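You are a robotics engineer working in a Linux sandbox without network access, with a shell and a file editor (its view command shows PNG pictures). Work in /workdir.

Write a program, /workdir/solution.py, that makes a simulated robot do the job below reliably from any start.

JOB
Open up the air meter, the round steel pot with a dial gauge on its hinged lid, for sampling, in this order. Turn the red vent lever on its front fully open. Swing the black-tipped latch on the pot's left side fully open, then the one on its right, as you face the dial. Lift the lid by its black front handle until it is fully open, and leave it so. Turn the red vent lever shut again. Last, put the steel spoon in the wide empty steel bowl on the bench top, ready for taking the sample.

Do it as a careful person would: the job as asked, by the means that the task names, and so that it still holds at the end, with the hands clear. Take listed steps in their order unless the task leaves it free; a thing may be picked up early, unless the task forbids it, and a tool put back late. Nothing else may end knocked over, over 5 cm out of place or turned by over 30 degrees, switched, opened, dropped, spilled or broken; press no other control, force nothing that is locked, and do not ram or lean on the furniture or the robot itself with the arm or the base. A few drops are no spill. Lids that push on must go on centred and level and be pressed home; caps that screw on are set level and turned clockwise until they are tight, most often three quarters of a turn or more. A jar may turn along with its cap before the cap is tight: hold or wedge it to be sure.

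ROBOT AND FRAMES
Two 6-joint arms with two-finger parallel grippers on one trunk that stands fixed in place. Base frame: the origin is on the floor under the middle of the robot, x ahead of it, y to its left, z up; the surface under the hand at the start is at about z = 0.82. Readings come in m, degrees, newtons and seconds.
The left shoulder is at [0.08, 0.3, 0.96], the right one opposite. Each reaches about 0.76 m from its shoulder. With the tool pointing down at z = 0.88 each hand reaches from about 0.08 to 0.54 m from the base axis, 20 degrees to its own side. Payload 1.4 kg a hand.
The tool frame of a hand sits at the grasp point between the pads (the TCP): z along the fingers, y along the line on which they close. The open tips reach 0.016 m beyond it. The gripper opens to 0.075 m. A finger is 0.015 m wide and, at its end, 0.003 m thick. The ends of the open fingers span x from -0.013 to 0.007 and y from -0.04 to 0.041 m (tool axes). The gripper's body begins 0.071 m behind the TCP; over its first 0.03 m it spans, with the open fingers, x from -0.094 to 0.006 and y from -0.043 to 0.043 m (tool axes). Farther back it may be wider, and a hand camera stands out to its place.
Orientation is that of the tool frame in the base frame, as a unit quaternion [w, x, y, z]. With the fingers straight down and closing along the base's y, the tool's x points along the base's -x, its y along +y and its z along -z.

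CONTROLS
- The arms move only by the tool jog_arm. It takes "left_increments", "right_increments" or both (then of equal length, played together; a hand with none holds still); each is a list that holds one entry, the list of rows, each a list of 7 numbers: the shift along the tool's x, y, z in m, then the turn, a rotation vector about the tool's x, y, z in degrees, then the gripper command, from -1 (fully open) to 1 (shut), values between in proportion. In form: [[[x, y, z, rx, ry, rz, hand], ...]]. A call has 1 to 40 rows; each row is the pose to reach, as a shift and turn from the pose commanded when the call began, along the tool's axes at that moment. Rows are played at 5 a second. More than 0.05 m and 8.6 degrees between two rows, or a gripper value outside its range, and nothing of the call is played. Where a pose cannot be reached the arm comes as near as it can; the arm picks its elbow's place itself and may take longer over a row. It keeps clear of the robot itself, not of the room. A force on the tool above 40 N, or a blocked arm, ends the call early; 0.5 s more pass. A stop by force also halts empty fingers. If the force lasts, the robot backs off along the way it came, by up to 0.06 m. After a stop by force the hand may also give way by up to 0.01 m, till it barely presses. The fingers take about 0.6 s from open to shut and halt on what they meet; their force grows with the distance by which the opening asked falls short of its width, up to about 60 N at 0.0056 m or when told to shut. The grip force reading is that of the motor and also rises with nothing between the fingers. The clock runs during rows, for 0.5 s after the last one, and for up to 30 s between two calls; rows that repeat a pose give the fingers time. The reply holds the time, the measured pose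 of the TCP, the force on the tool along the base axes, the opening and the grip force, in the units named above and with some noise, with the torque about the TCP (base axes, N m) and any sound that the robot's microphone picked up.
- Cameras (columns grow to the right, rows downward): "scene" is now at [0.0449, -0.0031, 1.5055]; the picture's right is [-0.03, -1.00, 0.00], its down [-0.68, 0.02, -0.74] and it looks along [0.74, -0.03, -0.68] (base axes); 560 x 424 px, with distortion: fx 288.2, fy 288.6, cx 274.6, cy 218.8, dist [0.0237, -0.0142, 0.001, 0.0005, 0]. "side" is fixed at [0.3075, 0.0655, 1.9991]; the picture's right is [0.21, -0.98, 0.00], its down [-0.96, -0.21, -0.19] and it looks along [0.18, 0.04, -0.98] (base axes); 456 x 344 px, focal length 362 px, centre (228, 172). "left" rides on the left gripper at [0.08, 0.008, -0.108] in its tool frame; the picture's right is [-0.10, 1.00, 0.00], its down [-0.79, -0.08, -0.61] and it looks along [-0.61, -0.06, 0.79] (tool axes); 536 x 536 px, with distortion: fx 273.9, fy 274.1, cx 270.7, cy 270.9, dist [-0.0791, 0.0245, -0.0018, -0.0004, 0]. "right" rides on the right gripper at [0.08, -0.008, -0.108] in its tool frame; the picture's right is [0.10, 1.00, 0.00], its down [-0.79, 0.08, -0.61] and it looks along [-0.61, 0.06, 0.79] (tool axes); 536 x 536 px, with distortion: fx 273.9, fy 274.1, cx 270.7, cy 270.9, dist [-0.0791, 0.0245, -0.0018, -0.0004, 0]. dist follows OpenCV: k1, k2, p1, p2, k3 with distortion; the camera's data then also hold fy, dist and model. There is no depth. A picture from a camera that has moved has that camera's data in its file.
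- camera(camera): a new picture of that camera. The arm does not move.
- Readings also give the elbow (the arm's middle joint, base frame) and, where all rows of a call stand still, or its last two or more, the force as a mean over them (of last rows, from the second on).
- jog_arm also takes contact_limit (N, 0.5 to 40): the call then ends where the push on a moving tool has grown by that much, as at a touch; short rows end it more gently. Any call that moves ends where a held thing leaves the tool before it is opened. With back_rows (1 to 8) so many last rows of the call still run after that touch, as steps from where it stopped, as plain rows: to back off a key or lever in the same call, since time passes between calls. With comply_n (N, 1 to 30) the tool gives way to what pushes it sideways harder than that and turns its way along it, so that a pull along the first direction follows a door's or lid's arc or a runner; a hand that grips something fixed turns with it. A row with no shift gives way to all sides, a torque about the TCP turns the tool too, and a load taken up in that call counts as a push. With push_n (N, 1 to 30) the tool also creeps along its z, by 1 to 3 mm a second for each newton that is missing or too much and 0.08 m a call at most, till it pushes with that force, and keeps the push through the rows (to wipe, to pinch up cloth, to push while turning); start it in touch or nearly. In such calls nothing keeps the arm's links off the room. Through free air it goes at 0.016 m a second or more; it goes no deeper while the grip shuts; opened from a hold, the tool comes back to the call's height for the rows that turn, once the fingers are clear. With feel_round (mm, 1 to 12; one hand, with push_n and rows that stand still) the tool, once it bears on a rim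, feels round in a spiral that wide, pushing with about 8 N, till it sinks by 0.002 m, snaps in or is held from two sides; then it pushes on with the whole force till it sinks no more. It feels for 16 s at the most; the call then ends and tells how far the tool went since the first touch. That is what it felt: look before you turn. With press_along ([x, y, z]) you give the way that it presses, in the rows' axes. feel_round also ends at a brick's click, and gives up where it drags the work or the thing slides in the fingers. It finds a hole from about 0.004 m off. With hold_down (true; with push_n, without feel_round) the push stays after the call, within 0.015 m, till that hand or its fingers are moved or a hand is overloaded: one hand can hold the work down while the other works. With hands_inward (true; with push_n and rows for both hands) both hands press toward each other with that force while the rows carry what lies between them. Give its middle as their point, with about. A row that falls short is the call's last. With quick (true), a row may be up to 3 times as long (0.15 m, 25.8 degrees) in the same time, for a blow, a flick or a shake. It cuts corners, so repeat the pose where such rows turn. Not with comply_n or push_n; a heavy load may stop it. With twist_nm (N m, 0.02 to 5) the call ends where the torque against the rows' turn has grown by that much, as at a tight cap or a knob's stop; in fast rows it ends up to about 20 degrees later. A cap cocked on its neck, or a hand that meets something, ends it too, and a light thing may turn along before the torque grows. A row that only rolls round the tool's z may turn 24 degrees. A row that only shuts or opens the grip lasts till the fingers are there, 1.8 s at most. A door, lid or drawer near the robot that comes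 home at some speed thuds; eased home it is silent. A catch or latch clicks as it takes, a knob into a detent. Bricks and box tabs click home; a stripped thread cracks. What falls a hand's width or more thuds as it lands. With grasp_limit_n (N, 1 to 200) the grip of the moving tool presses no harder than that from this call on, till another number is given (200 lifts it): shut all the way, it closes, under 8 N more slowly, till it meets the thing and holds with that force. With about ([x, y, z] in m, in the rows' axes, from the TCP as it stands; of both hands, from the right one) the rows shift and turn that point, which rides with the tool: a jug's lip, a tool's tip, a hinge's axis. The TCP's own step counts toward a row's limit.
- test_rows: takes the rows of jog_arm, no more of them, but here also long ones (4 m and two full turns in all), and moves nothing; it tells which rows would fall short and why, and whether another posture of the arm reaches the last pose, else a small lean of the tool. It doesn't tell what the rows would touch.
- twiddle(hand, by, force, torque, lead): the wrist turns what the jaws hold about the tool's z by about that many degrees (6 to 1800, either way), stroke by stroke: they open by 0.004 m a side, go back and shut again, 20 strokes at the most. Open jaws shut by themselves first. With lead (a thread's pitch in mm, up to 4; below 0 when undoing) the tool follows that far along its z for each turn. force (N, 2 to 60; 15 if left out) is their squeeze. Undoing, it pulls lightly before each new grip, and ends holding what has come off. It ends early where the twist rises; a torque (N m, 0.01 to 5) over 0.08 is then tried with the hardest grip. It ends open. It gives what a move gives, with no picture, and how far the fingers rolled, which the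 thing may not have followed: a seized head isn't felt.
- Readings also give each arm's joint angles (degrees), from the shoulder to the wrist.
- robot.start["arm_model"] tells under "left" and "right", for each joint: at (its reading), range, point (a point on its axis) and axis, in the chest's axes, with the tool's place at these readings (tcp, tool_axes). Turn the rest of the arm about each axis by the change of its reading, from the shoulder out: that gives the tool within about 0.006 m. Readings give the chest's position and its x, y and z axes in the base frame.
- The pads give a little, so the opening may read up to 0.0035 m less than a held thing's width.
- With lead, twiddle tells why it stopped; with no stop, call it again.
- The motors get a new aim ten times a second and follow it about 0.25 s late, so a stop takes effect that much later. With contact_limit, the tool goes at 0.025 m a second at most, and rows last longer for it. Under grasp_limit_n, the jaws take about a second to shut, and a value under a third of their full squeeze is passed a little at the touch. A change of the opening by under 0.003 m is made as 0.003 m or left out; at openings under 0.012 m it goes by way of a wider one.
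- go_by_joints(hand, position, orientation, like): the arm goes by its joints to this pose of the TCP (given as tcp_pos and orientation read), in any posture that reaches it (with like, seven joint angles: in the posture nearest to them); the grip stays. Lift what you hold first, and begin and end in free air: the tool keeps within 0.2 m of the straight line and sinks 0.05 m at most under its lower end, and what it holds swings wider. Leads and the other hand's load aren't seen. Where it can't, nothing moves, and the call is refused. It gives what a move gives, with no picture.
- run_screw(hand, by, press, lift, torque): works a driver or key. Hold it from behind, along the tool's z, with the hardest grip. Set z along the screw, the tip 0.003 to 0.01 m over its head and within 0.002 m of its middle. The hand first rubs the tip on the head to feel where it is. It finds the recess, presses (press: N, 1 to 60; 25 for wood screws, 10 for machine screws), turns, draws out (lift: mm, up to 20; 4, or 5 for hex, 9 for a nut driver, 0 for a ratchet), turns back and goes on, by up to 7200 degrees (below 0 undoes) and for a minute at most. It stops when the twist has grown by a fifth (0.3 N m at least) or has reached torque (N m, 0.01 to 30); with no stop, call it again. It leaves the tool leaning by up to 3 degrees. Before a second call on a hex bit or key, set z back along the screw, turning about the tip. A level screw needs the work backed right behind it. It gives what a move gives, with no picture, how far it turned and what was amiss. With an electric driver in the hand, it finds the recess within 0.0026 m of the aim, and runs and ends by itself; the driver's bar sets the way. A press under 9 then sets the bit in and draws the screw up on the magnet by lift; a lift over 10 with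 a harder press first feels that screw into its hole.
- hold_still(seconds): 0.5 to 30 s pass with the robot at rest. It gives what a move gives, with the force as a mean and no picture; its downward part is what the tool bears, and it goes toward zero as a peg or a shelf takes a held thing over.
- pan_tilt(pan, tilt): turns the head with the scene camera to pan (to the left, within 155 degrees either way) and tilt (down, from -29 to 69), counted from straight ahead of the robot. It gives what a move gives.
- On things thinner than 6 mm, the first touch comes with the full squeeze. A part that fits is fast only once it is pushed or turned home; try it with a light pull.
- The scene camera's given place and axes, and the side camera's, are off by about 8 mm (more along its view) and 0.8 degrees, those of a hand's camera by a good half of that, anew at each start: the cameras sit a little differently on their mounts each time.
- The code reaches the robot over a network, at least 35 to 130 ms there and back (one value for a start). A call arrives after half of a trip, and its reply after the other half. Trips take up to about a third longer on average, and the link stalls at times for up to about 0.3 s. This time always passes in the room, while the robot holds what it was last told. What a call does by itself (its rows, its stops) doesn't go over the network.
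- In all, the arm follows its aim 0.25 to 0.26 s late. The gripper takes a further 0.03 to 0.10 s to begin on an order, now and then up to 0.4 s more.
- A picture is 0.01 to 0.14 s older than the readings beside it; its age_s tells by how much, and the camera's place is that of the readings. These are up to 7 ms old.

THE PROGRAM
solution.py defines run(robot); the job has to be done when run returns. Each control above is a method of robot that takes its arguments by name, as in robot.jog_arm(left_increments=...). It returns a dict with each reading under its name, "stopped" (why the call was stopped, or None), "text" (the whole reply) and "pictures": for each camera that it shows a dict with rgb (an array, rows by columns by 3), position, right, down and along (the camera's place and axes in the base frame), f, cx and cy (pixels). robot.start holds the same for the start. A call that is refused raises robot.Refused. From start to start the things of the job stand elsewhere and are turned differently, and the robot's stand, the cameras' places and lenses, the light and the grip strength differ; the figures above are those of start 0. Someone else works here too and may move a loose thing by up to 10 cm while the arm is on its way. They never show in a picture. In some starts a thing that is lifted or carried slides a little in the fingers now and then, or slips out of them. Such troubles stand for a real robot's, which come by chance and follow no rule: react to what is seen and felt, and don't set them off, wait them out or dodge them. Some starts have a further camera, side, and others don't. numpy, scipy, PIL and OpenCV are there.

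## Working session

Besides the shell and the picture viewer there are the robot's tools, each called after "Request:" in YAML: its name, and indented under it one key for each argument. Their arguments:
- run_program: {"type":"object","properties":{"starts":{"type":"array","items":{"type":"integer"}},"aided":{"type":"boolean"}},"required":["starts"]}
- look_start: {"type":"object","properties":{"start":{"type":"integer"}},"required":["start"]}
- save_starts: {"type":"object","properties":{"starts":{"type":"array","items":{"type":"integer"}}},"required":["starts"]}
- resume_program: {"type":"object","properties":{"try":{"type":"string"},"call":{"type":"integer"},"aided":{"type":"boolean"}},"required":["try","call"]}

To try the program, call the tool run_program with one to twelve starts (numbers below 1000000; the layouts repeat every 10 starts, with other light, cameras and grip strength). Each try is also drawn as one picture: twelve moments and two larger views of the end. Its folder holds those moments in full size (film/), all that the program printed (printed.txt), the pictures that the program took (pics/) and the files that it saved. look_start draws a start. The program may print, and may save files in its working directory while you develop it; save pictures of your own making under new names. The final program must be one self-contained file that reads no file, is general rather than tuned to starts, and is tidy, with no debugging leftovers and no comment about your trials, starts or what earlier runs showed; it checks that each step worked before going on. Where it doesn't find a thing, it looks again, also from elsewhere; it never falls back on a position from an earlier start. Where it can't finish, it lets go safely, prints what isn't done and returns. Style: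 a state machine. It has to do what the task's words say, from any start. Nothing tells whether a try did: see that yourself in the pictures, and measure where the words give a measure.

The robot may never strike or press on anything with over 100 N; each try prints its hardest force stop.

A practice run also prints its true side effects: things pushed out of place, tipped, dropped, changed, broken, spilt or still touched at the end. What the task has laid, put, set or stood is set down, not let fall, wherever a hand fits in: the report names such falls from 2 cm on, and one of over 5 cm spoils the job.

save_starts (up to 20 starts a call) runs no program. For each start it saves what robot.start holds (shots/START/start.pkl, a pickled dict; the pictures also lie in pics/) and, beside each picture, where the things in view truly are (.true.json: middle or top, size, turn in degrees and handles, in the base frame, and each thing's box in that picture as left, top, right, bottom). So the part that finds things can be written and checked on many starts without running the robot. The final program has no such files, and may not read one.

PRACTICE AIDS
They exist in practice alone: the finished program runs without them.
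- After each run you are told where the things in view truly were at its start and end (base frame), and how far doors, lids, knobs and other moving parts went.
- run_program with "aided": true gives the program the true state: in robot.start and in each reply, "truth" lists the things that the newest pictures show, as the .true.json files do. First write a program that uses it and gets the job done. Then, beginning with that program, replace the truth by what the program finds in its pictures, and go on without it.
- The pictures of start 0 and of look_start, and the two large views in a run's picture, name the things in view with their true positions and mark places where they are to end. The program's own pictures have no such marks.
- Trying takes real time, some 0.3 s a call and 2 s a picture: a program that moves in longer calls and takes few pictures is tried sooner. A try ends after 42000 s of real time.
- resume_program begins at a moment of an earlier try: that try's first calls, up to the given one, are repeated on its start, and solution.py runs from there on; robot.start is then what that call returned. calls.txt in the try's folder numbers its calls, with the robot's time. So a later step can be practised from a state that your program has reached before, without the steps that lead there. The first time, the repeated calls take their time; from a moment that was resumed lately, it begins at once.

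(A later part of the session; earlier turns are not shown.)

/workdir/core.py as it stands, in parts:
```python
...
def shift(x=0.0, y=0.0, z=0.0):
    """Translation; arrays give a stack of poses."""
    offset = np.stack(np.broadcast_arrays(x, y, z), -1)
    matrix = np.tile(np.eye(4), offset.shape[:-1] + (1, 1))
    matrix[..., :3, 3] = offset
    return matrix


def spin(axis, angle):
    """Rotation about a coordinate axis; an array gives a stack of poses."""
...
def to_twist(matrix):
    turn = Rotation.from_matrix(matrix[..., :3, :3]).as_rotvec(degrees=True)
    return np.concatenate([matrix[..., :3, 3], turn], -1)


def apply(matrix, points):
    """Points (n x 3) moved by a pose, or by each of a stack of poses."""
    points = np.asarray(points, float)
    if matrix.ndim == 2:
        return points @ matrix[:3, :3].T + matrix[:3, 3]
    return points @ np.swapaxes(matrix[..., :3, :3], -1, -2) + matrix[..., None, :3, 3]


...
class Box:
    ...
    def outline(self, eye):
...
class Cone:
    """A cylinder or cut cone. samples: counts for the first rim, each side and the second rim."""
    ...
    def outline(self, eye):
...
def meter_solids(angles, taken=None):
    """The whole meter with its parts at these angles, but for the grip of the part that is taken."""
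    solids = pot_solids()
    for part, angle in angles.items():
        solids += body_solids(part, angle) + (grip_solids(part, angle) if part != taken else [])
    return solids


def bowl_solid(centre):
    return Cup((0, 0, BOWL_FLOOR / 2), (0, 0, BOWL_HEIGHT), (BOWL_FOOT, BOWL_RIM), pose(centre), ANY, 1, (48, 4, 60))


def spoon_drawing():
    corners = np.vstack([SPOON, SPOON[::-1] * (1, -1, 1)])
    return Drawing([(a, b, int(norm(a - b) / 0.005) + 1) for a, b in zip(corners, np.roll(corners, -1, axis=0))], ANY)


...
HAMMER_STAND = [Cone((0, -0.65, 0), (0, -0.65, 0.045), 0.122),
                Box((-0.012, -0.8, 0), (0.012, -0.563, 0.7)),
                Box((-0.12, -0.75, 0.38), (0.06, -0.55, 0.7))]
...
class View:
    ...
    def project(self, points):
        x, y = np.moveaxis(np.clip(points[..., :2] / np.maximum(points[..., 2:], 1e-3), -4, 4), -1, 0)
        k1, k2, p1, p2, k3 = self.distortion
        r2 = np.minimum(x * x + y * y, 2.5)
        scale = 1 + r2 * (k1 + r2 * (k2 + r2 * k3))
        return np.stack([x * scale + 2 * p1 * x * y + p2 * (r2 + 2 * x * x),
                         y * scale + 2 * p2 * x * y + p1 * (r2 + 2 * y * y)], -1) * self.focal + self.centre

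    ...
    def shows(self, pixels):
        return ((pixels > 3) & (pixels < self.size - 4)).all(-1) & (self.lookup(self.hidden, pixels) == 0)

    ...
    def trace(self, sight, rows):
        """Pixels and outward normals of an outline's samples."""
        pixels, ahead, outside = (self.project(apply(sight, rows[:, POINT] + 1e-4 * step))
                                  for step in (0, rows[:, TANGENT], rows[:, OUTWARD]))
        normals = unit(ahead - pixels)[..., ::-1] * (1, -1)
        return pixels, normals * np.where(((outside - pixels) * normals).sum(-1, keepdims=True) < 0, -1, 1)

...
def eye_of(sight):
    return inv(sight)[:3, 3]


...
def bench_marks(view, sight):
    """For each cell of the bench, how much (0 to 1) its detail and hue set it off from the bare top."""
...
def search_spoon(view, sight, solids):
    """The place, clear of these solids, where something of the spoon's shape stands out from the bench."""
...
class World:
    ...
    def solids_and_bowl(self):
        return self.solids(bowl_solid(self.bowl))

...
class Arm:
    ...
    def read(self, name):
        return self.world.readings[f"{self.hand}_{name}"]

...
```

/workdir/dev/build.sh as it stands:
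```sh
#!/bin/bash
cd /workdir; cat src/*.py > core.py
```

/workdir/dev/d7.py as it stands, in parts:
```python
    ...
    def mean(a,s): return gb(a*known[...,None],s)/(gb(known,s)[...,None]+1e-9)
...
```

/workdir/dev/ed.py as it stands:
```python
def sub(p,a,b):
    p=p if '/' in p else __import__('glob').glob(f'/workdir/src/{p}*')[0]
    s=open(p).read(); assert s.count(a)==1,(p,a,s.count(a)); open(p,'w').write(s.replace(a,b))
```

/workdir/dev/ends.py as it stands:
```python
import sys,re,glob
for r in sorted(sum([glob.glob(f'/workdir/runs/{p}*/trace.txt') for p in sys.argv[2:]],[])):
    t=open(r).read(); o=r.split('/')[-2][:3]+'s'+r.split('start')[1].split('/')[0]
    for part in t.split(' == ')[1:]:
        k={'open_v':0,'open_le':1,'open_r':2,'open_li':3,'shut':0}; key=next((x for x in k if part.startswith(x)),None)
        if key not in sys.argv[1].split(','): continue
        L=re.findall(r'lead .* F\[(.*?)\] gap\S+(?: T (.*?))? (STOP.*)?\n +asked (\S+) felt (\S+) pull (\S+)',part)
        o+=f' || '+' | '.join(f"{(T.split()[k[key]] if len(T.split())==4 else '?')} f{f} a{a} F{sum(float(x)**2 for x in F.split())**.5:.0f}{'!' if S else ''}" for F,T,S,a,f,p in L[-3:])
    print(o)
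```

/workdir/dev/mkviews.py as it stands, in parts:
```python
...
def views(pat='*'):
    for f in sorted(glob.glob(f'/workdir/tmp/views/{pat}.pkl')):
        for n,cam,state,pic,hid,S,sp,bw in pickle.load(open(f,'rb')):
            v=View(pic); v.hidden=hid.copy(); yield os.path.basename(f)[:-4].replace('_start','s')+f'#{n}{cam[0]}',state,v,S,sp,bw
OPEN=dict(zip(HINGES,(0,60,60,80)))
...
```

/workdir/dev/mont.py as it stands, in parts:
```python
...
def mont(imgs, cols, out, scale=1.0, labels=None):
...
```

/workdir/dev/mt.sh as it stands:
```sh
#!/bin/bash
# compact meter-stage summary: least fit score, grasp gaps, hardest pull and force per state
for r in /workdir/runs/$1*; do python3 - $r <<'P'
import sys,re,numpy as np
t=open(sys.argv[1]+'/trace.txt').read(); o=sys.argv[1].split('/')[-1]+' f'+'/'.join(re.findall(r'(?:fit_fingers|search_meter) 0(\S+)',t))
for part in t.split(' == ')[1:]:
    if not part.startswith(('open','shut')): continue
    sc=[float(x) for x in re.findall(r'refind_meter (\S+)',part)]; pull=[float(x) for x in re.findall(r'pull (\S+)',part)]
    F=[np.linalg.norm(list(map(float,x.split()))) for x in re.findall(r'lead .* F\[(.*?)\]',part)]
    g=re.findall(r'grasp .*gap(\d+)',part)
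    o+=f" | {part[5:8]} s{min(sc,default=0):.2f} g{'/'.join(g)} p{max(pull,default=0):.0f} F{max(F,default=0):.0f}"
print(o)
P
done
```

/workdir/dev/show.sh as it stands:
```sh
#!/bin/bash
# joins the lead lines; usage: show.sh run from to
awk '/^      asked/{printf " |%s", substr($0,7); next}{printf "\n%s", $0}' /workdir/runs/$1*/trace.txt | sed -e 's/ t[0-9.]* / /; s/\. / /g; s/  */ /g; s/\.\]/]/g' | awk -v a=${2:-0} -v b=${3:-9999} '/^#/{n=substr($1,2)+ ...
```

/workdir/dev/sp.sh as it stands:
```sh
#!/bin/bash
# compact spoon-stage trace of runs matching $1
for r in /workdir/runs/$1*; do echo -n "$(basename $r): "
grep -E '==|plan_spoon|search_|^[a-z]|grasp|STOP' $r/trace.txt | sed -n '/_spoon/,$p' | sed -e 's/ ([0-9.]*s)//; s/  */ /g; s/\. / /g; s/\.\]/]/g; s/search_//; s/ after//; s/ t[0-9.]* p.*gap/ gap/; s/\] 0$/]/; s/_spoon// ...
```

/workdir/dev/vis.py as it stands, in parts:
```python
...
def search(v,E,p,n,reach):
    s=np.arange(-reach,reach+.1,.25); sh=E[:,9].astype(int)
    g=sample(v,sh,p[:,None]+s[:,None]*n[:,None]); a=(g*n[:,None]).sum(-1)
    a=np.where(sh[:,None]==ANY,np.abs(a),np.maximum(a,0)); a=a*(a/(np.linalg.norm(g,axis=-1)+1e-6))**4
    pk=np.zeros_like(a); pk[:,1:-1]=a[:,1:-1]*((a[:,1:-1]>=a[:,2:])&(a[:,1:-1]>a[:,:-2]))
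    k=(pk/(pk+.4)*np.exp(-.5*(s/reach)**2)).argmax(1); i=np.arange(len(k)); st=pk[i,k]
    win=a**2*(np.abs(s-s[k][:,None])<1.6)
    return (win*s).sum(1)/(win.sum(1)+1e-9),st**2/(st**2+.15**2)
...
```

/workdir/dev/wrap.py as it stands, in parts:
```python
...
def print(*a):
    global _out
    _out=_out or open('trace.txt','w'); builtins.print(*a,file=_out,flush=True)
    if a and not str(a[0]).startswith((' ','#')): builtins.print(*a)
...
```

```bash
cd /workdir; dev/sp.sh 018_start31; echo; dev/sp.sh 018_start33; echo; python dev/ends.py open_li 018; python dev/ends.py open_v,shut 018 | cut -c1-200; dev/mt.sh 018
```

```text
018_start31:  == find 155; bowl 0.76 [-97 -445]; spoon 0.68 [-45 -239] 111; == inspect_bowl 158; bowl 0.66 [-97 -443]; == take 160; plan 5.0 right s12 lean-25 tilt14 f1 None; bowl 0.43 [-95 -441]; spoon 0.49 [102 -561] 125; == take 164; == recover 164; == find 167; bowl 0.52 [-94 -443]; spoon 0.53 [-43 -238] 108; == inspect_bowl 170; bowl 0.65 [-97 -443]; == take 172; plan 4.9 right s14 lean-25 tilt0 f1 None; bowl 0.29 [-93 -441]; spoon 0.55 [-41 -236] 108; bowl 0.14 [35 -196]; spoon 0.55 [-40 -238] 108;#182 grasp r gap2.2/31 ; == lay 182; bowl 0.55 [-93 -446]; bowl 0.27 [-101 -445]; == check_bowl 192; bowl 0.63 [-97 -442]; == check_meter 195;

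018_start33:  == find 154; bowl 0.79 [-100 -440]; spoon 0.58 [-42 -182] 176; == inspect_bowl 157; bowl 0.78 [-94 -446]; == take 159; plan 3.1 left s9 lean-12 tilt36 f1 [-82 -182] 130; bowl 0.20 [-38 -274]; spoon 0.46 [-42 -182] 177; bowl 0.00 None; spoon 0.47 [-46 -181] 177;#169 grasp l gap5.6/31 ; == turn 169; == take 174; plan 4.6 left s-14 lean-12 tilt27 f1 None; bowl 0.23 [31 -318]; spoon 0.59 [-80 -186] 133; bowl 0.15 [-150 -185]; spoon 0.58 [-79 -188] 134;#184 grasp l gap7.7/37 ; == lay 184;#185 glide l gap0.4/0 STOP stopped in row 11 (left hand): the held thing left the tool; the commanded pose is now the measured one ; == recover 185; == check_bowl 192; bowl 0.82 [-93 -446]; == find 195; bowl 0.68 [-92 -439]; spoon 0.40 [155 -608] 122; bowl 0.69 [-90 -445]; spoon 0.47 [141 -598] 125; == inspect_bowl 199; bowl 0.81 [-93 -445]; == take 201; == recover 201; == find 204; bowl 0.76 [-95 -446]; spoon 0.21 [-136 -376] 29; bowl 0.83 [-98 -444]; spoon 0.61 [-111 -182] 126; == inspect_bowl 209; bowl 0.77 [-95 -446]; == take 211; plan 4.6 left s-14 lean-12 tilt27 f1 None; bowl 0.24 [79 -207]; spoon 0.58 [-109 -180] 126; bowl 0.19 [-110 -133]; spoon 0.53 [-108 -181] 127;#221 grasp l gap7.6/41 ; == lay 221; bowl 0.23 [28 -404]; bowl 0.67 [-99 -441]; bowl 0.00 None; == check_bowl 235; bowl 0.76 [-93 -445]; == check_meter 238;

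018s30 || ? f71.4 a70.8 F12 | ? f76.9 a76.4 F10 | ? f80.4 a80.6 F21
018s31 || ? f73.9 a73.1 F12 | ? f79.5 a78.9 F7 | ? f80.7 a80.6 F21
018s32 || ? f76.5 a75.7 F12 | ? f81.4 a80.6 F14 | ? f82.0 a82.0 F23
018s33 || ? f81.0 a80.8 F8 | ? f81.7 a81.6 F8 | ? f81.9 a82.3 F13!
018s34 || ? f80.8 a80.6 F15 | ? f81.7 a81.4 F13 | ? f82.2 a82.3 F30
018s35 || ? f76.2 a76.0 F8 | ? f80.8 a80.6 F10 | ? f81.5 a81.4 F17
018s36 || ? f77.6 a76.8 F11 | ? f79.9 a80.6 F16 | ? f79.9 a80.6 F17
018s37 || ? f74.6 a73.7 F12 | ? f80.5 a79.6 F4 | ? f80.7 a81.1 F14
018s38 || ? f77.3 a77.0 F10 | ? f80.9 a80.6 F10 | ? f81.5 a81.5 F23
018s39 || ? f78.0 a77.1 F5 | ? f79.9 a80.6 F7 | ? f79.9 a80.6 F6
018s30 || ? f82.8 a88.0 F5 | ? f90.8 a98.0 F6 | ? f90.8 a98.8 F3 || ? f10.8 a9.6 F3 | ? f-3.6 a-7.2 F8 | ? f-4.4 a-11.6 F9
018s31 || ? f87.6 a91.2 F2 | ? f93.2 a98.0 F2 | ? f93.2 a101.2 F6 || ? f2.0 a0.0 F6 | ? f-3.6 a-8.0 F9 | ? f-3.6 a-11.6 F10
018s32 || ? f90.0 a92.8 F4 | ? f96.4 a98.0 F4 | ? f96.4 a104.4 F3 || ? f-1.2 a-2.4 F5 | ? f-5.2 a-9.2 F9 | ? f-6.0 a-13.2 F11
018s33 || ? f82.0 a85.6 F4 | ? f93.2 a98.0 F8 | ? f94.0 a101.2 F10 || ? f-1.2 a-3.2 F4 | ? f-2.8 a-9.2 F7 | ? f-3.6 a-10.8 F8
018s34 || ? f80.4 a84.8 F7 | ? f92.4 a98.0 F5 | ? f93.2 a100.4 F9 || ? f12.4 a11.2 F5 | ? f-2.8 a-5.6 F6 | ? f-2.8 a-10.8 F8
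018s35 || ? f91.6 a96.8 F6 | ? f94.0 a99.6 F6 | ? f94.0 a102.0 F5 || ? f6.0 a4.0 F8 | ? f-4.4 a-8.0 F10 | ? f-4.4 a-12.4 F10
018s36 || ? f90.0 a92.8 F7 | ? f93.2 a98.0 F4 | ? f94.0 a101.2 F5 || ? f2.0 a0.0 F5 | ? f-2.8 a-8.0 F9 | ? f-3.6 a-10.8 F9
018s37 || ? f86.0 a90.4 F2 | ? f92.4 a98.0 F5 | ? f92.4 a100.4 F5 || ? f12.4 a11.2 F5 | ? f-3.6 a-5.6 F4 | ? f-4.4 a-11.6 F8
018s38 || ? f94.0 a98.0 F4 | ? f95.6 a102.0 F5 | ? f95.6 a103.6 F3 || ? f-0.4 a-1.6 F4 | ? f-5.2 a-8.4 F9 | ? f-5.2 a-13.2 F10
018s39 || ? f88.4 a91.2 F5 | ? f93.2 a98.0 F4 | ? f93.2 a101.2 F4 || ? f11.6 a10.4 F7 | ? f-3.6 a-6.4 F10 | ? f-4.4 a-11.6 F9
018_start30 f.82/.88/.87 | ven s0.81 g15 p3 F10 | lef s0.65 g28/47 p7 F8 | rig s0.71 g28/46 p8 F12 | lid s0.78 g11 p12 F21 | ven s0.84 g16 p0 F9
018_start31 f.80/.77/.87/.89 | ven s0.78 g16 p2 F6 | lef s0.64 g28/47 p6 F9 | rig s0.66 g28/48 p10 F11 | lid s0.79 g12 p13 F21 | ven s0.85 g16 p2 F10
018_start32 f.83/.85/.86 | ven s0.81 g15 p1 F7 | lef s0.62 g29/47 p6 F8 | rig s0.73 g28/48 p7 F11 | lid s0.76 g11 p12 F23 | ven s0.83 g16 p1 F11
018_start33 f.83/.87 | ven s0.81 g16 p3 F10 | lef s0.77 g29/46 p8 F15 | rig s0.83 g29/47 p7 F18 | lid s0.76 g11 p14 F14 | ven s0.84 g16 p2 F8
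018_start34 f.82/.83 | ven s0.82 g16 p3 F9 | lef s0.74 g28/47 p8 F9 | rig s0.78 g29/47 p7 F16 | lid s0.78 g11 p13 F30 | ven s0.84 g16 p0 F8
018_start35 f.83/.85/.87 | ven s0.82 g16 p4 F11 | lef s0.62 g28/46 p7 F8 | rig s0.69 g28/47 p4 F9 | lid s0.78 g11 p12 F17 | ven s0.86 g16 p2 F10
018_start36 f.77/.89/.84 | ven s0.81 g15 p1 F8 | lef s0.79 g28/46 p9 F9 | rig s0.69 g28/47 p8 F14 | lid s0.78 g11 p12 F17 | ven s0.86 g16 p2 F9
018_start37 f.82/.85/.86 | ven s0.80 g16 p2 F8 | lef s0.65 g28/47 p8 F10 | rig s0.72 g28/47 p8 F13 | lid s0.81 g11 p12 F14 | ven s0.86 g16 p0 F8
018_start38 f.81/.82/.74/.77/.83 | ven s0.79 g16 p3 F9 | lef s0.60 g29/47 p8 F9 | rig s0.67 g28/47 p10 F9 | lid s0.76 g12 p11 F23 | ven s0.84 g16 p1 F10
018_start39 f.79/.91/.90 | ven s0.81 g15 p2 F8 | lef s0.64 g28/47 p7 F11 | rig s0.70 g28/47 p5 F14 | lid s0.81 g11 p12 F14 | ven s0.86 g16 p0 F10
```

```bash
cd /workdir && cat dev/mkviews.py dev/t_views.py dev/mont.py; python - <<'E'
import pickle,numpy as np
for s in (33,34):
    st,log=pickle.load(open(f'runs/018_start{s}/log.pkl','rb'))
    for i,(n,kw,d) in enumerate(log):
        if n=='jog_arm' and d['left_joint angles'][3]<52 and i<140: print(s,i+1,d['left_joint angles'],d['left_wrist_force'],d['left_finger_gap'],(d['stopped'] or '')[:90])
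E
dev/show.sh 018_start33 124 137 | cut -c1-220; ls runs/018_start31/pics | tail -22 | tr '\n' ' '
```

```text
"""collects all spoon-stage views of runs into tmp/views/RUN.pkl: (n, cam, state, picture, hidden, sight, true spoon, true bowl, held)"""
from mkscene import *
import re
core.print=lambda *a:None
os.makedirs('../tmp/views',exist_ok=True)
def collect(run):
    snaps=sorted(glob.glob(run+'/snap_*'),key=lambda p:(int(p[:-4].split('_')[-1]),os.path.getmtime(p))); out=[]
    s=int(run.split('start')[1]); B=inv(truth_of(s)['bench']); T=dict(truth_of(s))
    first=next(k for k,p in enumerate(snaps) if 'spoon' in p or 'bowl' in p); snaps=snaps[first:]; ns=[int(p[:-4].split('_')[-1]) for p in snaps]
    job,r,log=snap(snaps[-1]); w=job.world
    for n,(name,kw,d) in enumerate(log,1):
        if isinstance(d,str): continue
        for t in d.get('truth') or []: T[t['name']]=t
        if name!='camera': w.readings=d; continue
        if n<=ns[0]: continue
        state=os.path.basename([p for p,k in zip(snaps,ns) if k<n][-1])[5:].rsplit('_',1)[0]
        r.camera=lambda **k:d; cam=kw['camera']
        if cam=='scene':
            v=w.scene_view(); g=inv(v.pose)@w.calibration.bench(); S=refind_meter(v,w.angles,'lid',g,(.012,1.0))[0].sight
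        else: v,S=w.arms[cam].view()
        sp=T['sampling spoon']; out.append((n,cam,state,d['pictures'][cam],v.hidden,S,B@shift(*sp['centre'])@shift(z=-.009)@spin(Z,sp['yaw']),apply(B,[*T['weighing bowl']['centre'][:2],.82])))
    pickle.dump(out,open(f'../tmp/views/{os.path.basename(run)}.pkl','wb'))
def views(pat='*'):
    for f in sorted(glob.glob(f'/workdir/tmp/views/{pat}.pkl')):
        for n,cam,state,pic,hid,S,sp,bw in pickle.load(open(f,'rb')):
            v=View(pic); v.hidden=hid.copy(); yield os.path.basename(f)[:-4].replace('_start','s')+f'#{n}{cam[0]}',state,v,S,sp,bw
OPEN=dict(zip(HINGES,(0,60,60,80)))
if __name__=='__main__':
    for pat in sys.argv[1:]:
        for run in glob.glob(f'../runs/{pat}*'): collect(run)
from mkviews import *
last=None
for name,state,v,S,sp,bw in views(sys.argv[1]):
    if state in('recover','check_meter'): continue
    b=search_bowl(v,S,meter_solids(OPEN)+HAMMER_STAND); r,n=name.split('#')
    if r!=last: print('\n'+r,end=': '); last=r
    if b.place is None: continue
    e=(b.place[:2,3]-bw[:2])*1000
    print(n,state[0],'%.2f'%b.score,'FALSE' if norm(e)>25 else '(%.0f %.0f) f%.3f'%(*e,bowl_filling(v,S,b.place[:3,3])),end=' | ')
import sys, cv2, numpy as np
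def mont(imgs, cols, out, scale=1.0, labels=None):
    ims=[]
    for i,im in enumerate(imgs):
        if isinstance(im,str): im=cv2.imread(im)
        im=cv2.resize(im,None,fx=scale,fy=scale,interpolation=cv2.INTER_CUBIC if scale>1 else cv2.INTER_AREA)
        if labels is not None: cv2.putText(im,str(labels[i]),(4,16),0,0.55,(0,255,255),2)
        ims.append(im)
    h=max(i.shape[0] for i in ims); w=max(i.shape[1] for i in ims)
    rows=(len(ims)+cols-1)//cols
    M=np.zeros((rows*h,cols*w,3),np.uint8)
    for k,im in enumerate(ims):
        M[k//cols*h:k//cols*h+im.shape[0],k%cols*w:k%cols*w+im.shape[1]]=im
    cv2.imwrite(out,M)
if __name__=='__main__':
    out=sys.argv[1]; cols=int(sys.argv[2]); sc=float(sys.argv[3])
    mont(sys.argv[4:],cols,out,sc,['/'.join(a.split('/')[-3:]).replace('/pics','').replace('.png','') for a in sys.argv[4:]])
33 93 [-5.2, 58.8, 0.0, 51.8, -0.1, 144.7, -42.9] [-16.3, -1.6, 1.7] 0.0475 
33 94 [-5.2, 58.9, 0.0, 51.8, -0.5, 144.9, -43.2] [-9.5, -1.0, 1.7] 0.0475 
33 126 [-41.8, 44.9, 0.0, 40.2, -25.6, 93.1, 87.5] [-5.6, -6.4, -1.6] 0.0106 
33 127 [-41.8, 47.0, 0.0, 36.6, -24.6, 93.1, 87.5] [-4.8, -6.0, -1.2] 0.0106 
33 128 [-41.8, 49.5, 0.0, 31.8, -22.2, 93.1, 87.5] [-5.3, -5.9, -1.1] 0.0106 
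33 129 [-41.7, 50.7, 0.0, 29.5, -21.2, 92.9, 87.5] [-7.5, -7.5, -5.7] 0.0106 stopped in row 3 (left hand): the force on the tool passed its limit at 50 N (the readings
33 130 [-41.7, 50.7, 0.0, 29.5, -21.2, 92.9, 87.5] [-11.0, -10.0, -6.3] 0.0106 
33 131 [-41.6, 50.6, 0.0, 29.4, -22.5, 92.5, 87.8] [-0.3, 0.0, 0.9] 0.0337 
34 93 [-5.7, 56.7, 0.0, 51.1, 5.3, 141.5, -39.9] [-15.8, -2.0, -0.1] 0.0478 
34 94 [-4.9, 59.5, 0.0, 49.8, 1.4, 145.2, -45.4] [-12.4, -1.8, 0.4] 0.0476 
34 95 [-4.9, 59.8, 0.0, 49.5, 1.4, 145.4, -45.5] [-4.3, -2.1, 2.9] 0.0476 
34 96 [-4.8, 59.7, 0.0, 49.4, 1.5, 145.6, -45.2] [2.0, -0.6, 1.8] 0.0476 
34 97 [-4.8, 59.7, 0.0, 49.4, 1.5, 145.6, -45.2] [-4.4, -0.4, -0.9] 0.0656 
34 127 [-41.3, 45.5, 0.0, 39.2, -25.3, 93.7, 83.9] [-9.5, -10.7, -3.5] 0.0109 
34 128 [-41.3, 48.0, 0.0, 34.6, -23.3, 93.7, 83.9] [-9.5, -9.2, -3.0] 0.0109 
34 129 [-41.5, 50.7, 0.0, 29.7, -21.6, 92.9, 84.0] [-20.4, -18.7, -11.3] 0.0106 
34 130 [-41.4, 50.6, 0.0, 29.3, -20.7, 92.6, 83.9] [-11.0, -10.6, -8.1] 0.0105 
34 131 [-41.4, 50.6, 0.0, 29.3, -22.6, 92.0, 84.1] [-4.8, -3.8, -2.0] 0.0335 
#124 lead l p[27 -6 508] e[-7 -10 6] r[2 -1 -1] F[-7 -1 -3] gap10.8/27 |asked 69.2 felt 69.7 pull 7.1 off [ 1 -3 0 -1 0 1]
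#125 lead l p[53 -6 518] e[-11 -10 15] r[1 -2 -1] F[-8 -1 -3] gap10.8/27 |asked 74.7 felt 75.1 pull 6.5 off [ 1 -4 0 -1 0 0]
#126 lead l p[78 -6 525] e[-16 -9 23] r[1 -3 -1] F[-8 -1 -2] gap10.6/27 |asked 80.1 felt 80.2 pull 5.9 off [ 1 -5 1 0 -1 0]
#127 lead l p[82 -6 527] e[-16 -9 24] r[1 -4 -1] F[-8 -1 -1] gap10.6/27 |asked 80.8 felt 81.0 pull 5.6 off [ 1 -6 2 0 0 0]
#128 lead l p[86 -7 527] e[-15 -8 23] r[1 -3 -1] F[-8 -0 -1] gap10.6/27 |asked 81.6 felt 81.7 pull 5.2 off [ 2 -6 2 0 -1 1]
#129 lead l p[86 -8 527] e[-18 -10 23] r[1 -3 -1] F[-11 -0 -6] gap10.6/27 STOP stopped in row 3 (left hand): the force on the tool passed its limit at 50 N (the readings are from after the stop); the commanded pose is no
#130 relax l p[86 -8 527] e[0 -0 -0] r[-0 0 -0] F[-15 1 -6] gap10.6/26 
#131 open_to l p[82 -11 534] e[-5 -3 7] r[-0 -2 -1] F[-0 0 1] gap33.7/0 
#132 glide l p[48 -8 499] e[4 0 -2] r[-0 0 -0] F[8 -0 3] gap33.7/0 
#133 open_to l p[38 -8 516] e[-6 0 14] r[-1 -3 -1] F[-0 -0 -0] gap74.9/0 
#134 view 
 refind_meter 0.89 lid 80.0->80.0 [-2 -1.6 -3.2] [ 0.6 -0.7 -0.4] (1.4s)
 update [ 0.516 0.656 0.821 44.673] [-0.2 -0.2 0.9 0.3 0.3 0 ] left [ 0.3 0 -0.3] [0.2 0.1 0.2] (0.0s)
 == shut_vent after 134
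 choose_way vent lever left 21 [ 14 17 144 -60 30 84] [ 36 -0 150 -60 -2 -0] (0.0s)
#135 pin_command l p[39 -2 513] e[-6 1 13] r[-1 -3 -1] F[3 1 2] gap74.9/0 
#136 travel l p[-193 -43 145] e[3 -0 2] r[-1 -0 -0] F[0 -2 2] gap75.1/0 
#137 view 
 refind_meter 0.87 vent lever 90.0->90.0 [-2.4 -1.1 -1.2] [ 0 -0.3 -0.8] (1.3s)
 update [ 0.516 0.656 0.821 44.66 ] [-0.3 -0.2 0.6 -0.3 0.2 0.8] left [0.3 0.2 0.2] [ 0.1 -0.1 -0.1] (0.0s)
189_right.json 189_right.png 193_right.json 193_right.png 198_scene.json 198_scene.png 201_right.json 201_right.png 203_right.json 203_right.png 207_right.json 207_right.png 209_right.json 209_right.png 218_right.json 218_right.png 221_right.json 221_right.png 229_right.json 229_right.png 232_scene.json 232_scene.png 
```

```bash
cd /workdir/dev && python mkviews.py 018 2>&1 | tail -3; cat > t_spoonviews.py <<'E'
from mkviews import *
import mont
ims=[];lab=[]
want=sys.argv[2].split(',')
for name,state,v,S,sp,bw in views(sys.argv[1]):
    if not any(name.endswith(w) for w in want): continue
    f=search_spoon(v,S,[*meter_solids(OPEN),HAMMER_STAND[0],bowl_solid(bw)])
    im=np.uint8(v.rgb)[...,::-1].copy(); im[v.hidden>0]=im[v.hidden>0]*0.6+np.array([0,0,60])
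    pts=v.project(apply(S@f.place,np.vstack([SPOON,SPOON[::-1]*(1,-1,1)])))
    cv2.polylines(im,[np.int32(pts)],True,(0,255,0),1)
    ims.append(im); lab.append(f'{name} {f.score:.2f}')
    m=bench_marks(v,S); ims.append(cv2.resize(np.uint8(np.dstack([m]*3)*255)[::-1,::-1],None,fx=.9,fy=.9)); lab.append('')
mont.mont(ims[::2]+ims[1::2],len(ims)//2,'/workdir/tmp/m.png',1.0,lab[::2]+lab[1::2])
M=cv2.imread('/workdir/tmp/m.png'); cv2.imwrite('/workdir/tmp/m.png',M[:536+220])
E
python t_spoonviews.py '018_start3[13]' 's31#164r,s31#163r,s31#162r,s33#197s,s33#198s,s33#199l,s33#196s'
```

```text
(no output)
```

View /workdir/tmp/m.png

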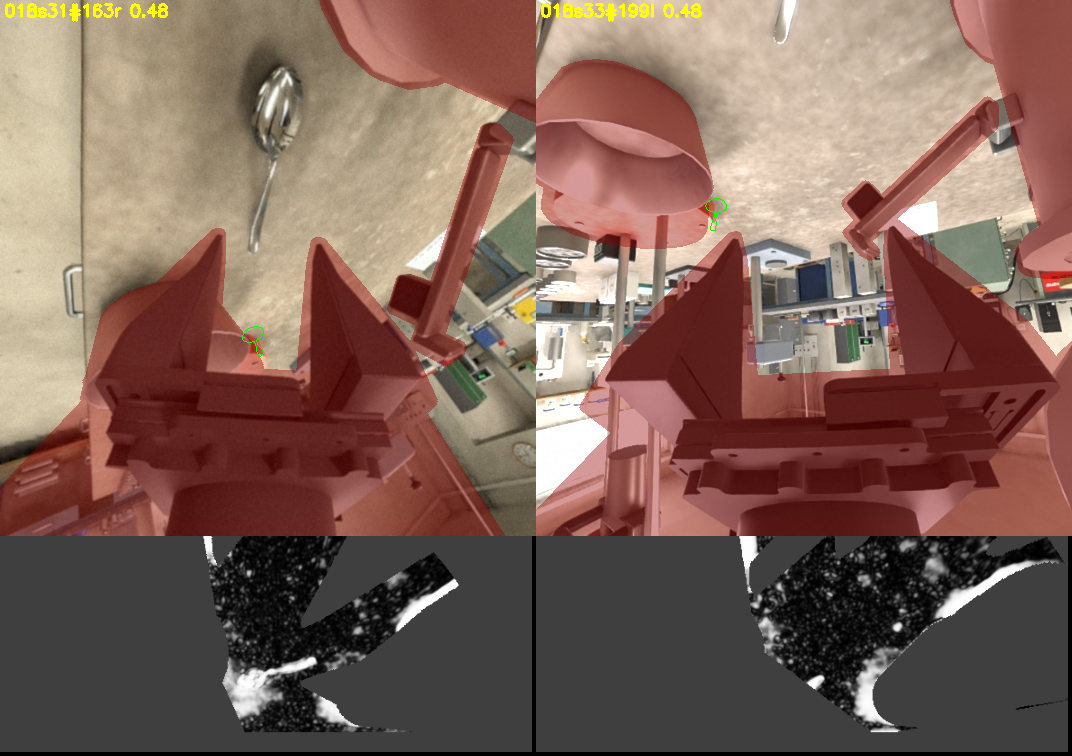

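```bash
cd /workdir/dev && cat > t_rect.py <<'E'
from mkviews import *
import mont
ims=[];lab=[]
g=np.stack(np.meshgrid(np.arange(.3,-.2,-.0016),np.arange(-.4,-.9,-.0016),float(sys.argv[2]),indexing='ij'),-1)[:,:,0]
seen=set()
for name,state,v,S,sp,bw in views(sys.argv[1]):
    r=name.split('#')[0]
    if not name.endswith('s') or r in seen: continue
    seen.add(r)
    im=cv2.remap(np.uint8(v.rgb)[...,::-1].copy(),v.project(apply(S,g)).astype(np.float32),None,cv2.INTER_CUBIC)
    cv2.circle(im,(int(.25/.0016),int(.3/.0016)),int(.122/.0016),(0,255,0),1)
    for x in np.arange(-.2,.3,.1):
        for y in np.arange(-.4,-.9,-.1): cv2.circle(im,(int((-.4-y)/.0016),int((.3-x)/.0016)),2,(255,0,0),-1)
    ims.append(im); lab.append(name)
mont.mont(ims,3,'/workdir/tmp/m.png',1.0,lab)
E
python t_rect.py '018_start3[136]' 0.02; python - <<'E'
import json,glob
for f in glob.glob('/workdir/shots/[06]/**/*.true.json',recursive=True):
    d=json.load(open(f)); d=d if isinstance(d,list) else d.get('things',d)
    for t in d:
        if 'hammer' in t['name']: print(f[-30:],{k:v for k,v in t.items() if k!='box'})
E
```

```text
(no output)
```

View /workdir/tmp/m.png

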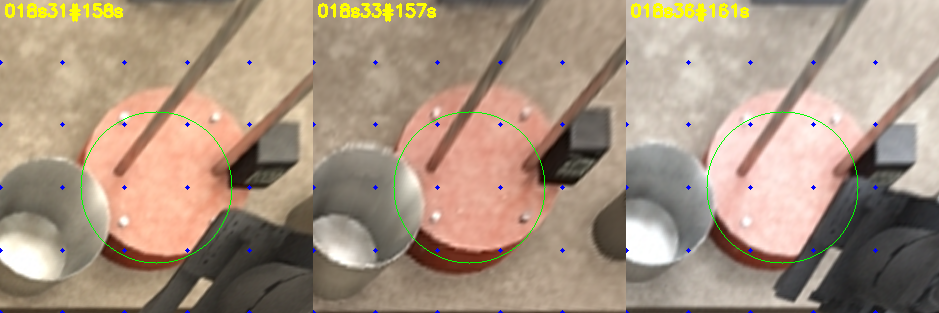

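```bash
cd /workdir && sed -n '1,125p' src/e_vision.py; cat dev/mkscene.py | head -50; ls tmp/views dev
```

```text
# ---------------------------------------------------------------- fitting outlines to pictures
# A "sight" is the pose of a model in a camera's frame (x right, y down, z along the view).

Fit = namedtuple("Fit", "sight score information")
MODEL_ERROR = 0.0006


class View:
    """A picture with its lens, its colour gradients, and a mask of what the robot itself hides."""

    def __init__(self, picture):
        self.rgb = np.asarray(picture["rgb"], np.float32)
        self.size = np.array(self.rgb.shape[1::-1])
        axes = np.c_[picture["right"], picture["down"], picture["along"]]
        self.pose = pose(picture["position"], Rotation.from_matrix(axes).as_matrix())
        self.focal = np.array([picture["f"], picture.get("fy", picture["f"])])
        self.centre = np.array([picture["cx"], picture["cy"]]) - 0.5
        self.distortion = np.array(picture.get("dist", np.zeros(5)), float)
        self.hidden = np.zeros(self.rgb.shape[:2], np.uint8)
        red, green, blue = cv2.split(np.sqrt(cv2.GaussianBlur(self.rgb, (0, 0), 0.8) + 8))
        light = (red + green + blue) / 3
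        self.greenness = green - np.maximum(red, blue)
        rising_outward = {ANY: light, DARK: light, BRIGHT: -light, RED: green - red, GREEN: red - green}
        self.gradients = [np.dstack([cv2.Scharr(channel, -1, 1, 0), cv2.Scharr(channel, -1, 0, 1)]) / 32
                          for channel in rising_outward.values()]
        smooth = np.array([cv2.GaussianBlur(gradient, (0, 0), 1.8) for gradient in self.gradients])
        self.directions = smooth / (norm(smooth, axis=-1, keepdims=True) + np.float32(0.08))

    def project(self, points):
        x, y = np.moveaxis(np.clip(points[..., :2] / np.maximum(points[..., 2:], 1e-3), -4, 4), -1, 0)
        k1, k2, p1, p2, k3 = self.distortion
        r2 = np.minimum(x * x + y * y, 2.5)
        scale = 1 + r2 * (k1 + r2 * (k2 + r2 * k3))
        return np.stack([x * scale + 2 * p1 * x * y + p2 * (r2 + 2 * x * x),
                         y * scale + 2 * p2 * x * y + p1 * (r2 + 2 * y * y)], -1) * self.focal + self.centre

    def rays(self, pixels):
        ideal = (np.reshape(pixels, (-1, 1, 2)) - self.centre) / self.focal
        ideal = cv2.undistortPoints(ideal, np.eye(3), self.distortion)[:, 0]
        return unit(np.c_[ideal, np.ones(len(ideal))])

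    def lookup(self, image, pixels):
        column, row = np.moveaxis(np.clip(np.rint(pixels).astype(int), 0, self.size - 1), -1, 0)
        return image[row, column]

    def shows(self, pixels):
        return ((pixels > 3) & (pixels < self.size - 4)).all(-1) & (self.lookup(self.hidden, pixels) == 0)

    def hide_hull(self, points):
        hull = cv2.convexHull(np.rint(self.project(points)).astype(np.int32))
        cv2.fillConvexPoly(self.hidden, hull, 1)
        cv2.polylines(self.hidden, [hull], True, 1, 7)

    def hide_spheres(self, centres, radii):
        ball = unit([step for step in itertools.product((-1, 0, 1), repeat=3) if any(step)])
        for centre, radius in zip(centres, radii):
            if centre[Z] > radius + 0.02:
                self.hide_hull(centre + radius * ball)

    def hide_solids(self, sight, solids):
        for solid in solids:
            corners = apply(sight, solid.corners())
            if (corners[:, Z] > 0.02).any():
                self.hide_hull(corners[corners[:, Z] > 0.02])

    def trace(self, sight, rows):
        """Pixels and outward normals of an outline's samples."""
        pixels, ahead, outside = (self.project(apply(sight, rows[:, POINT] + 1e-4 * step))
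                                  for step in (0, rows[:, TANGENT], rows[:, OUTWARD]))
        normals = unit(ahead - pixels)[..., ::-1] * (1, -1)
        return pixels, normals * np.where(((outside - pixels) * normals).sum(-1, keepdims=True) < 0, -1, 1)

    def agreement(self, sight, rows):
        """How well the picture's edges run along an outline, for one sight or for each of a stack."""
        pixels, normals = self.trace(sight, rows)
        match = np.zeros(pixels.shape[:-1])
        for shade in np.unique(rows[:, SHADE]).astype(int):
            these = rows[:, SHADE] == shade
            along = (self.lookup(self.directions[shade], pixels[..., these, :]) * normals[..., these, :]).sum(-1)
            match[..., these] = along * (along if shade == ANY else np.abs(along))
        return (match * self.shows(pixels)) @ rows[:, WEIGHT]

    def grain(self, blur):
        """For each pixel, which way edges and thin lines run there, as a complex number of twice their angle."""
        slopes = np.array([self.gradients[ANY], 2 * self.gradients[RED]]) @ np.complex64([1, 1j])
        power = (np.abs(slopes) ** 2).sum(0)
        field = (slopes ** 2).sum(0) / (power + 4 * np.percentile(power, 30))
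        return cv2.GaussianBlur(field.real, (0, 0), blur) + 1j * cv2.GaussianBlur(field.imag, (0, 0), blur)

    def alignment(self, grain, sight, rows):
        """How well the grain follows an outline (up to 1), for one sight or for each of a stack."""
        pixels, normals = self.trace(sight, rows)
        shown = self.shows(pixels)
        match = (self.lookup(grain, pixels) * (normals @ (1, -1j)) ** 2).real
        return (match * shown).sum(-1) / np.sqrt(len(rows) * np.maximum(shown.sum(-1), 1))

    def nearest_edges(self, rows, pixels, normals, reach):
        """For each sample, the offset in pixels along its normal to an edge, and that edge's strength."""
        steps = np.arange(-reach, reach + 0.1, 0.25)
        probes = (pixels[:, None] + steps[:, None] * normals[:, None]).astype(np.float32)
        gradient = np.zeros_like(probes)
        for shade in np.unique(rows[:, SHADE]).astype(int):
            these = rows[:, SHADE] == shade
            gradient[these] = cv2.remap(self.gradients[shade], probes[these], None, cv2.INTER_LINEAR)
        rise = (gradient * normals[:, None]).sum(-1)
        rise = np.where(rows[:, SHADE, None] == ANY, np.abs(rise), np.maximum(rise, 0))
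        rise *= (rise / (norm(gradient, axis=-1) + 1e-6)) ** 4
        inner = rise[:, 1:-1]
        peaks = inner * ((inner >= rise[:, 2:]) & (inner > rise[:, :-2]))
        best = (peaks / (peaks + 0.4) * np.exp(-0.5 * (steps[1:-1] / reach) ** 2)).argmax(1)
        height = peaks[np.arange(len(best)), best]
        window = rise ** 2 * (np.abs(steps - steps[best + 1, None]) < 1.6)
        return window @ steps / (window.sum(1) + 1e-9), height ** 2 / (height ** 2 + 0.15 ** 2)

    def support(self, sight, rows, tolerance=1.0):
        """The share of an outline, as far as it is shown, that has an edge within the tolerance (pixels)."""
        rows = rows[self.shows(self.trace(sight, rows)[0])]
        offsets, strength = self.nearest_edges(rows, *self.trace(sight, rows), 2 + tolerance)
        return rows[:, WEIGHT] @ (strength * np.exp(-0.5 * (offsets / tolerance) ** 2)) / (rows[:, WEIGHT].sum() + 5)


def eye_of(sight):
    return inv(sight)[:3, 3]


"""collects scene views taken after the meter work into tmp/R.pkl"""
from util import *
import core, os
def snap(path):
    class R: pass
    r=R(); r.start,log=pickle.load(open(os.path.dirname(path)+'/log.pkl','rb'))
    u=pickle.Unpickler(open(path,'rb')); u.persistent_load=lambda i:r; return u.load(),r,log
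if __name__=='__main__':
    out=[]
    for path in sorted(glob.glob('../runs/009*/snap_find_spoon*')):
        job,r,log=snap(path); w=job.world; s=int(path.split('start')[1].split('/')[0])
        w.readings=log[-2][2] if 'left_tcp_pos' in log[-2][2] else log[-3][2]; r.camera=lambda **k:log[-1][2]; v=w.scene_view()
        g=inv(v.pose)@w.calibration.bench(); f,a=refind_meter(v,w.angles,'lid',g,(.012,1.0)); T=truth_of(s); B=inv(T['bench'])
        sp=T['sampling spoon']; sp=B@shift(*sp['centre'][:2],.82)@spin(Z,sp['yaw']); bw=apply(B,[*T['weighing bowl']['centre'][:2],.82])
        print(s,f.score,a,to_twist(f.sight@inv(g)),[read_angle(v,f.sight,w.angles,p) for p in HINGES])
        out.append((v,f.sight,sp,bw))
    pickle.dump(out,open('../tmp/R.pkl','wb')); ims=[]
    for v,S,sp,bw in out:
        c=v.project(apply(S,[0,-.22,.1])).astype(int); cut=lambda im:im[(c[1]-60)*3:(c[1]+60)*3,(c[0]-110)*3:(c[0]+110)*3]
        ims+=[cut(draw(v,[],S,3))]; im=draw(v,meter_solids(w.angles)+[bowl_solid(bw)],S,3); draw(v,[spoon_drawing()],S@sp,3,(0,0,255),im); ims+=[cut(im)]
    mont(ims,2,'../tmp/m.png')
dev:
__pycache__
ba.py
build.sh
crop.py
d1.py
d10.py
d2.py
d3.py
d4.py
d5.py
d6.py
d7.py
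d8.py
d9.py
dump.py
ed.py
ends.py
explore.py
explore2.py
explore3.py
fake.py
final.sh
fit0.py
grip_fit.py
k0.py
kin.py
mkscene.py
mkviews.py
mont.py
mt.sh
rb.py
replay.py
res.sh
show.sh
sol_dev.py
sp.sh
stiff.py
t_cover.py
t_grip.py
t_inbowl.py
t_loose.py
t_meter.py
t_rect.py
t_spoonviews.py
t_views.py
tab.py
top.py
util.py
vis.py
wrap.py

tmp/views:
010_start2.pkl
011_start2.pkl
012_start0.pkl
012_start3.pkl
012_start4.pkl
012_start6.pkl
018_start30.pkl
018_start31.pkl
018_start32.pkl
018_start33.pkl
018_start34.pkl
018_start35.pkl
018_start36.pkl
018_start37.pkl
018_start38.pkl
018_start39.pkl
```

```bash
cd /workdir/dev && python mkviews.py 014 2>&1 | tail -3; cat > t_spoonbench.py <<'E'
from mkviews import *
import multiprocessing as mp
def truths(run):
    t=open(f'/workdir/runs/{run}/trace.txt').read(); out=[]; last=None
    for l in t.split('\n'):
        m=re.search(r'search_spoon \S+ \[ *(\S+) +(\S+?) *\] (\S+)',l)
        if m: last=shift(float(m[1])/1e3,float(m[2])/1e3)@spin(Z,float(m[3]))
        if ' grasp ' in l and last is not None: out.append(last)
    return out
def one(f):
    run=os.path.basename(f)[:-4]; T=truths(run); out=[]
    for name,state,v,S,sp,bw in views(run):
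        if state.startswith('lay'): continue
        L=[]; core.best_finding=lambda fs:list(fs); core.print=lambda s:L.append([float(x) for x in s.split()[2:]])
        fs=core.search_spoon(v,S,[*meter_solids(OPEN),HAMMER_STAND[0],bowl_solid(bw)])
        for fi,l in zip(fs,L):
            d=[(norm((fi.place-t)[:2,3]),abs(to_twist(inv(t)@fi.place)[5])) for t in T+[sp]]
            kind='T' if any(a<.015 and b<10 for a,b in d) else 'near' if any(a<.12 for a,b in d) else 'F'
            rows=np.vstack(list(spoon_drawing().outline(np.zeros(3)))); shown=v.shows(v.trace(S@fi.place,rows)[0]).mean()
            e=eye_of(S@fi.place)
            out.append((name,state,kind,fi.score,l,shown,fi.place,e))
    return out
if __name__=='__main__':
    with mp.Pool(2) as p: R=sum(p.map(one,sorted(glob.glob(f'/workdir/tmp/views/{sys.argv[1]}.pkl'))),[])
    pickle.dump(R,open('../tmp/sb.pkl','wb'))
    best={}
    for r in R:
        k=(r[0],r[2]=='T')
        if k not in best or r[3]>best[k][3]: best[k]=r
    f=lambda r:f'{r[0]} {r[1][:4]} {r[2]} {r[3]:.2f} {r[4]} sh{r[5]:.2f} el{r[7][2]/norm(r[7]):.2f} {(r[6][:2,3]*1000).round()}'
    T=sorted([r for k,r in best.items() if k[1]],key=lambda r:r[3]); print(len(T),'true; median',T[len(T)//2][3]); print('\n'.join(map(f,T[:int(sys.argv[2])])))
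    F=sorted([r for k,r in best.items() if not k[1] and r[3]>best.get((k[0],True),[0]*4)[3]-.03],key=lambda r:-r[3]); print(len(F),'false winners'); print('\n'.join(map(f,F[:int(sys.argv[2])])))
E
time python t_spoonbench.py '*' 14
```

```text
114 true; median 0.5796064218377825
014s28#170r take T 0.40 [0.35, 0.45] sh0.59 el0.75 [ -27. -242.]
018s39#194r take T 0.44 [0.44, 0.44] sh1.00 el0.69 [-140. -253.]
012s3#210s reco T 0.44 [0.54, 0.35] sh1.00 el0.71 [ -76. -220.]
018s39#192r take T 0.45 [0.44, 0.46] sh1.00 el0.74 [-141. -253.]
018s39#185r chec T 0.45 [0.49, 0.41] sh0.92 el0.78 [-144. -256.]
018s39#189r insp T 0.45 [0.45, 0.45] sh0.85 el0.79 [-143. -256.]
018s31#160r insp T 0.45 [0.47, 0.43] sh0.90 el0.69 [ -45. -236.]
014s29#162r insp T 0.45 [0.45, 0.45] sh0.84 el0.75 [-129. -244.]
018s33#162l take T 0.46 [0.38, 0.53] sh1.00 el0.58 [ -42. -182.]
012s3#216s reco T 0.46 [0.52, 0.4] sh1.00 el0.71 [ -80. -223.]
014s23#155s find T 0.46 [0.7, 0.22] sh1.00 el0.69 [ -44. -186.]
018s31#163r take T 0.47 [0.45, 0.49] sh1.00 el0.76 [ -43. -231.]
018s39#167r take T 0.47 [0.54, 0.4] sh1.00 el0.76 [-125. -234.]
018s33#164l take T 0.47 [0.49, 0.45] sh1.00 el0.54 [ -46. -181.]
48 false winners
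018s31#163r take F 0.48 [0.53, 0.44] sh0.74 el0.36 [ 103. -562.]
018s33#199l find F 0.48 [0.65, 0.31] sh0.90 el0.41 [ 137. -593.]
012s3#213l find F 0.45 [0.52, 0.38] sh0.59 el0.41 [ 125. -597.]
018s33#197l find F 0.41 [0.45, 0.37] sh0.83 el0.37 [ 155. -608.]
014s28#204s chec F 0.40 [0.39, 0.42] sh0.89 el0.54 [ 231. -778.]
018s38#189s chec F 0.39 [0.38, 0.39] sh0.92 el0.55 [ 234. -780.]
018s33#195l chec F 0.39 [0.36, 0.42] sh0.54 el0.42 [ 150. -603.]
018s35#195s chec F 0.39 [0.36, 0.41] sh0.90 el0.54 [ 235. -782.]
018s32#192s chec F 0.38 [0.3, 0.45] sh0.91 el0.55 [ 240. -779.]
018s33#238l chec F 0.37 [0.34, 0.4] sh0.88 el0.41 [ 165. -602.]
012s0#192s chec F 0.36 [0.34, 0.39] sh0.82 el0.58 [ 217. -758.]
018s37#191s chec F 0.36 [0.36, 0.37] sh0.88 el0.57 [ 229. -774.]
018s30#213s chec F 0.36 [0.35, 0.38] sh0.95 el0.56 [ 233. -780.]
018s32#189r chec F 0.34 [0.36, 0.33] sh1.00 el0.53 [ 183. -679.]
real	3m41.458s
user	7m10.212s
sys	0m3.831s
```

```bash
cd /workdir && PYTHONPATH=dev python - <<'E'
from ed import sub
sub('c_','Cone((0, -0.65, 0), (0, -0.65, 0.045), 0.122)','Cone((0, -0.65, 0), (0, -0.65, 0.05), 0.126)')
sub('g_','search_spoon(view, sight, [*meter_solids(self.angles), HAMMER_STAND[0], bowl_solid(self.bowl)])','search_spoon(view, sight, self.solids_and_bowl())')
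E
dev/build.sh; cd dev; sed -i 's/HAMMER_STAND\[0\]/*HAMMER_STAND/' t_spoonbench.py t_spoonviews.py; python t_spoonviews.py '01[248]_start*[3189]' 's31#163r,s33#199l,012s3#213l'; python - <<'E'
import cv2
M=cv2.imread('/workdir/tmp/m.png'); cv2.imwrite('/workdir/tmp/m.png',cv2.resize(M,None,fx=.8,fy=.8,interpolation=cv2.INTER_AREA))
E
```

```text
(no output)
```

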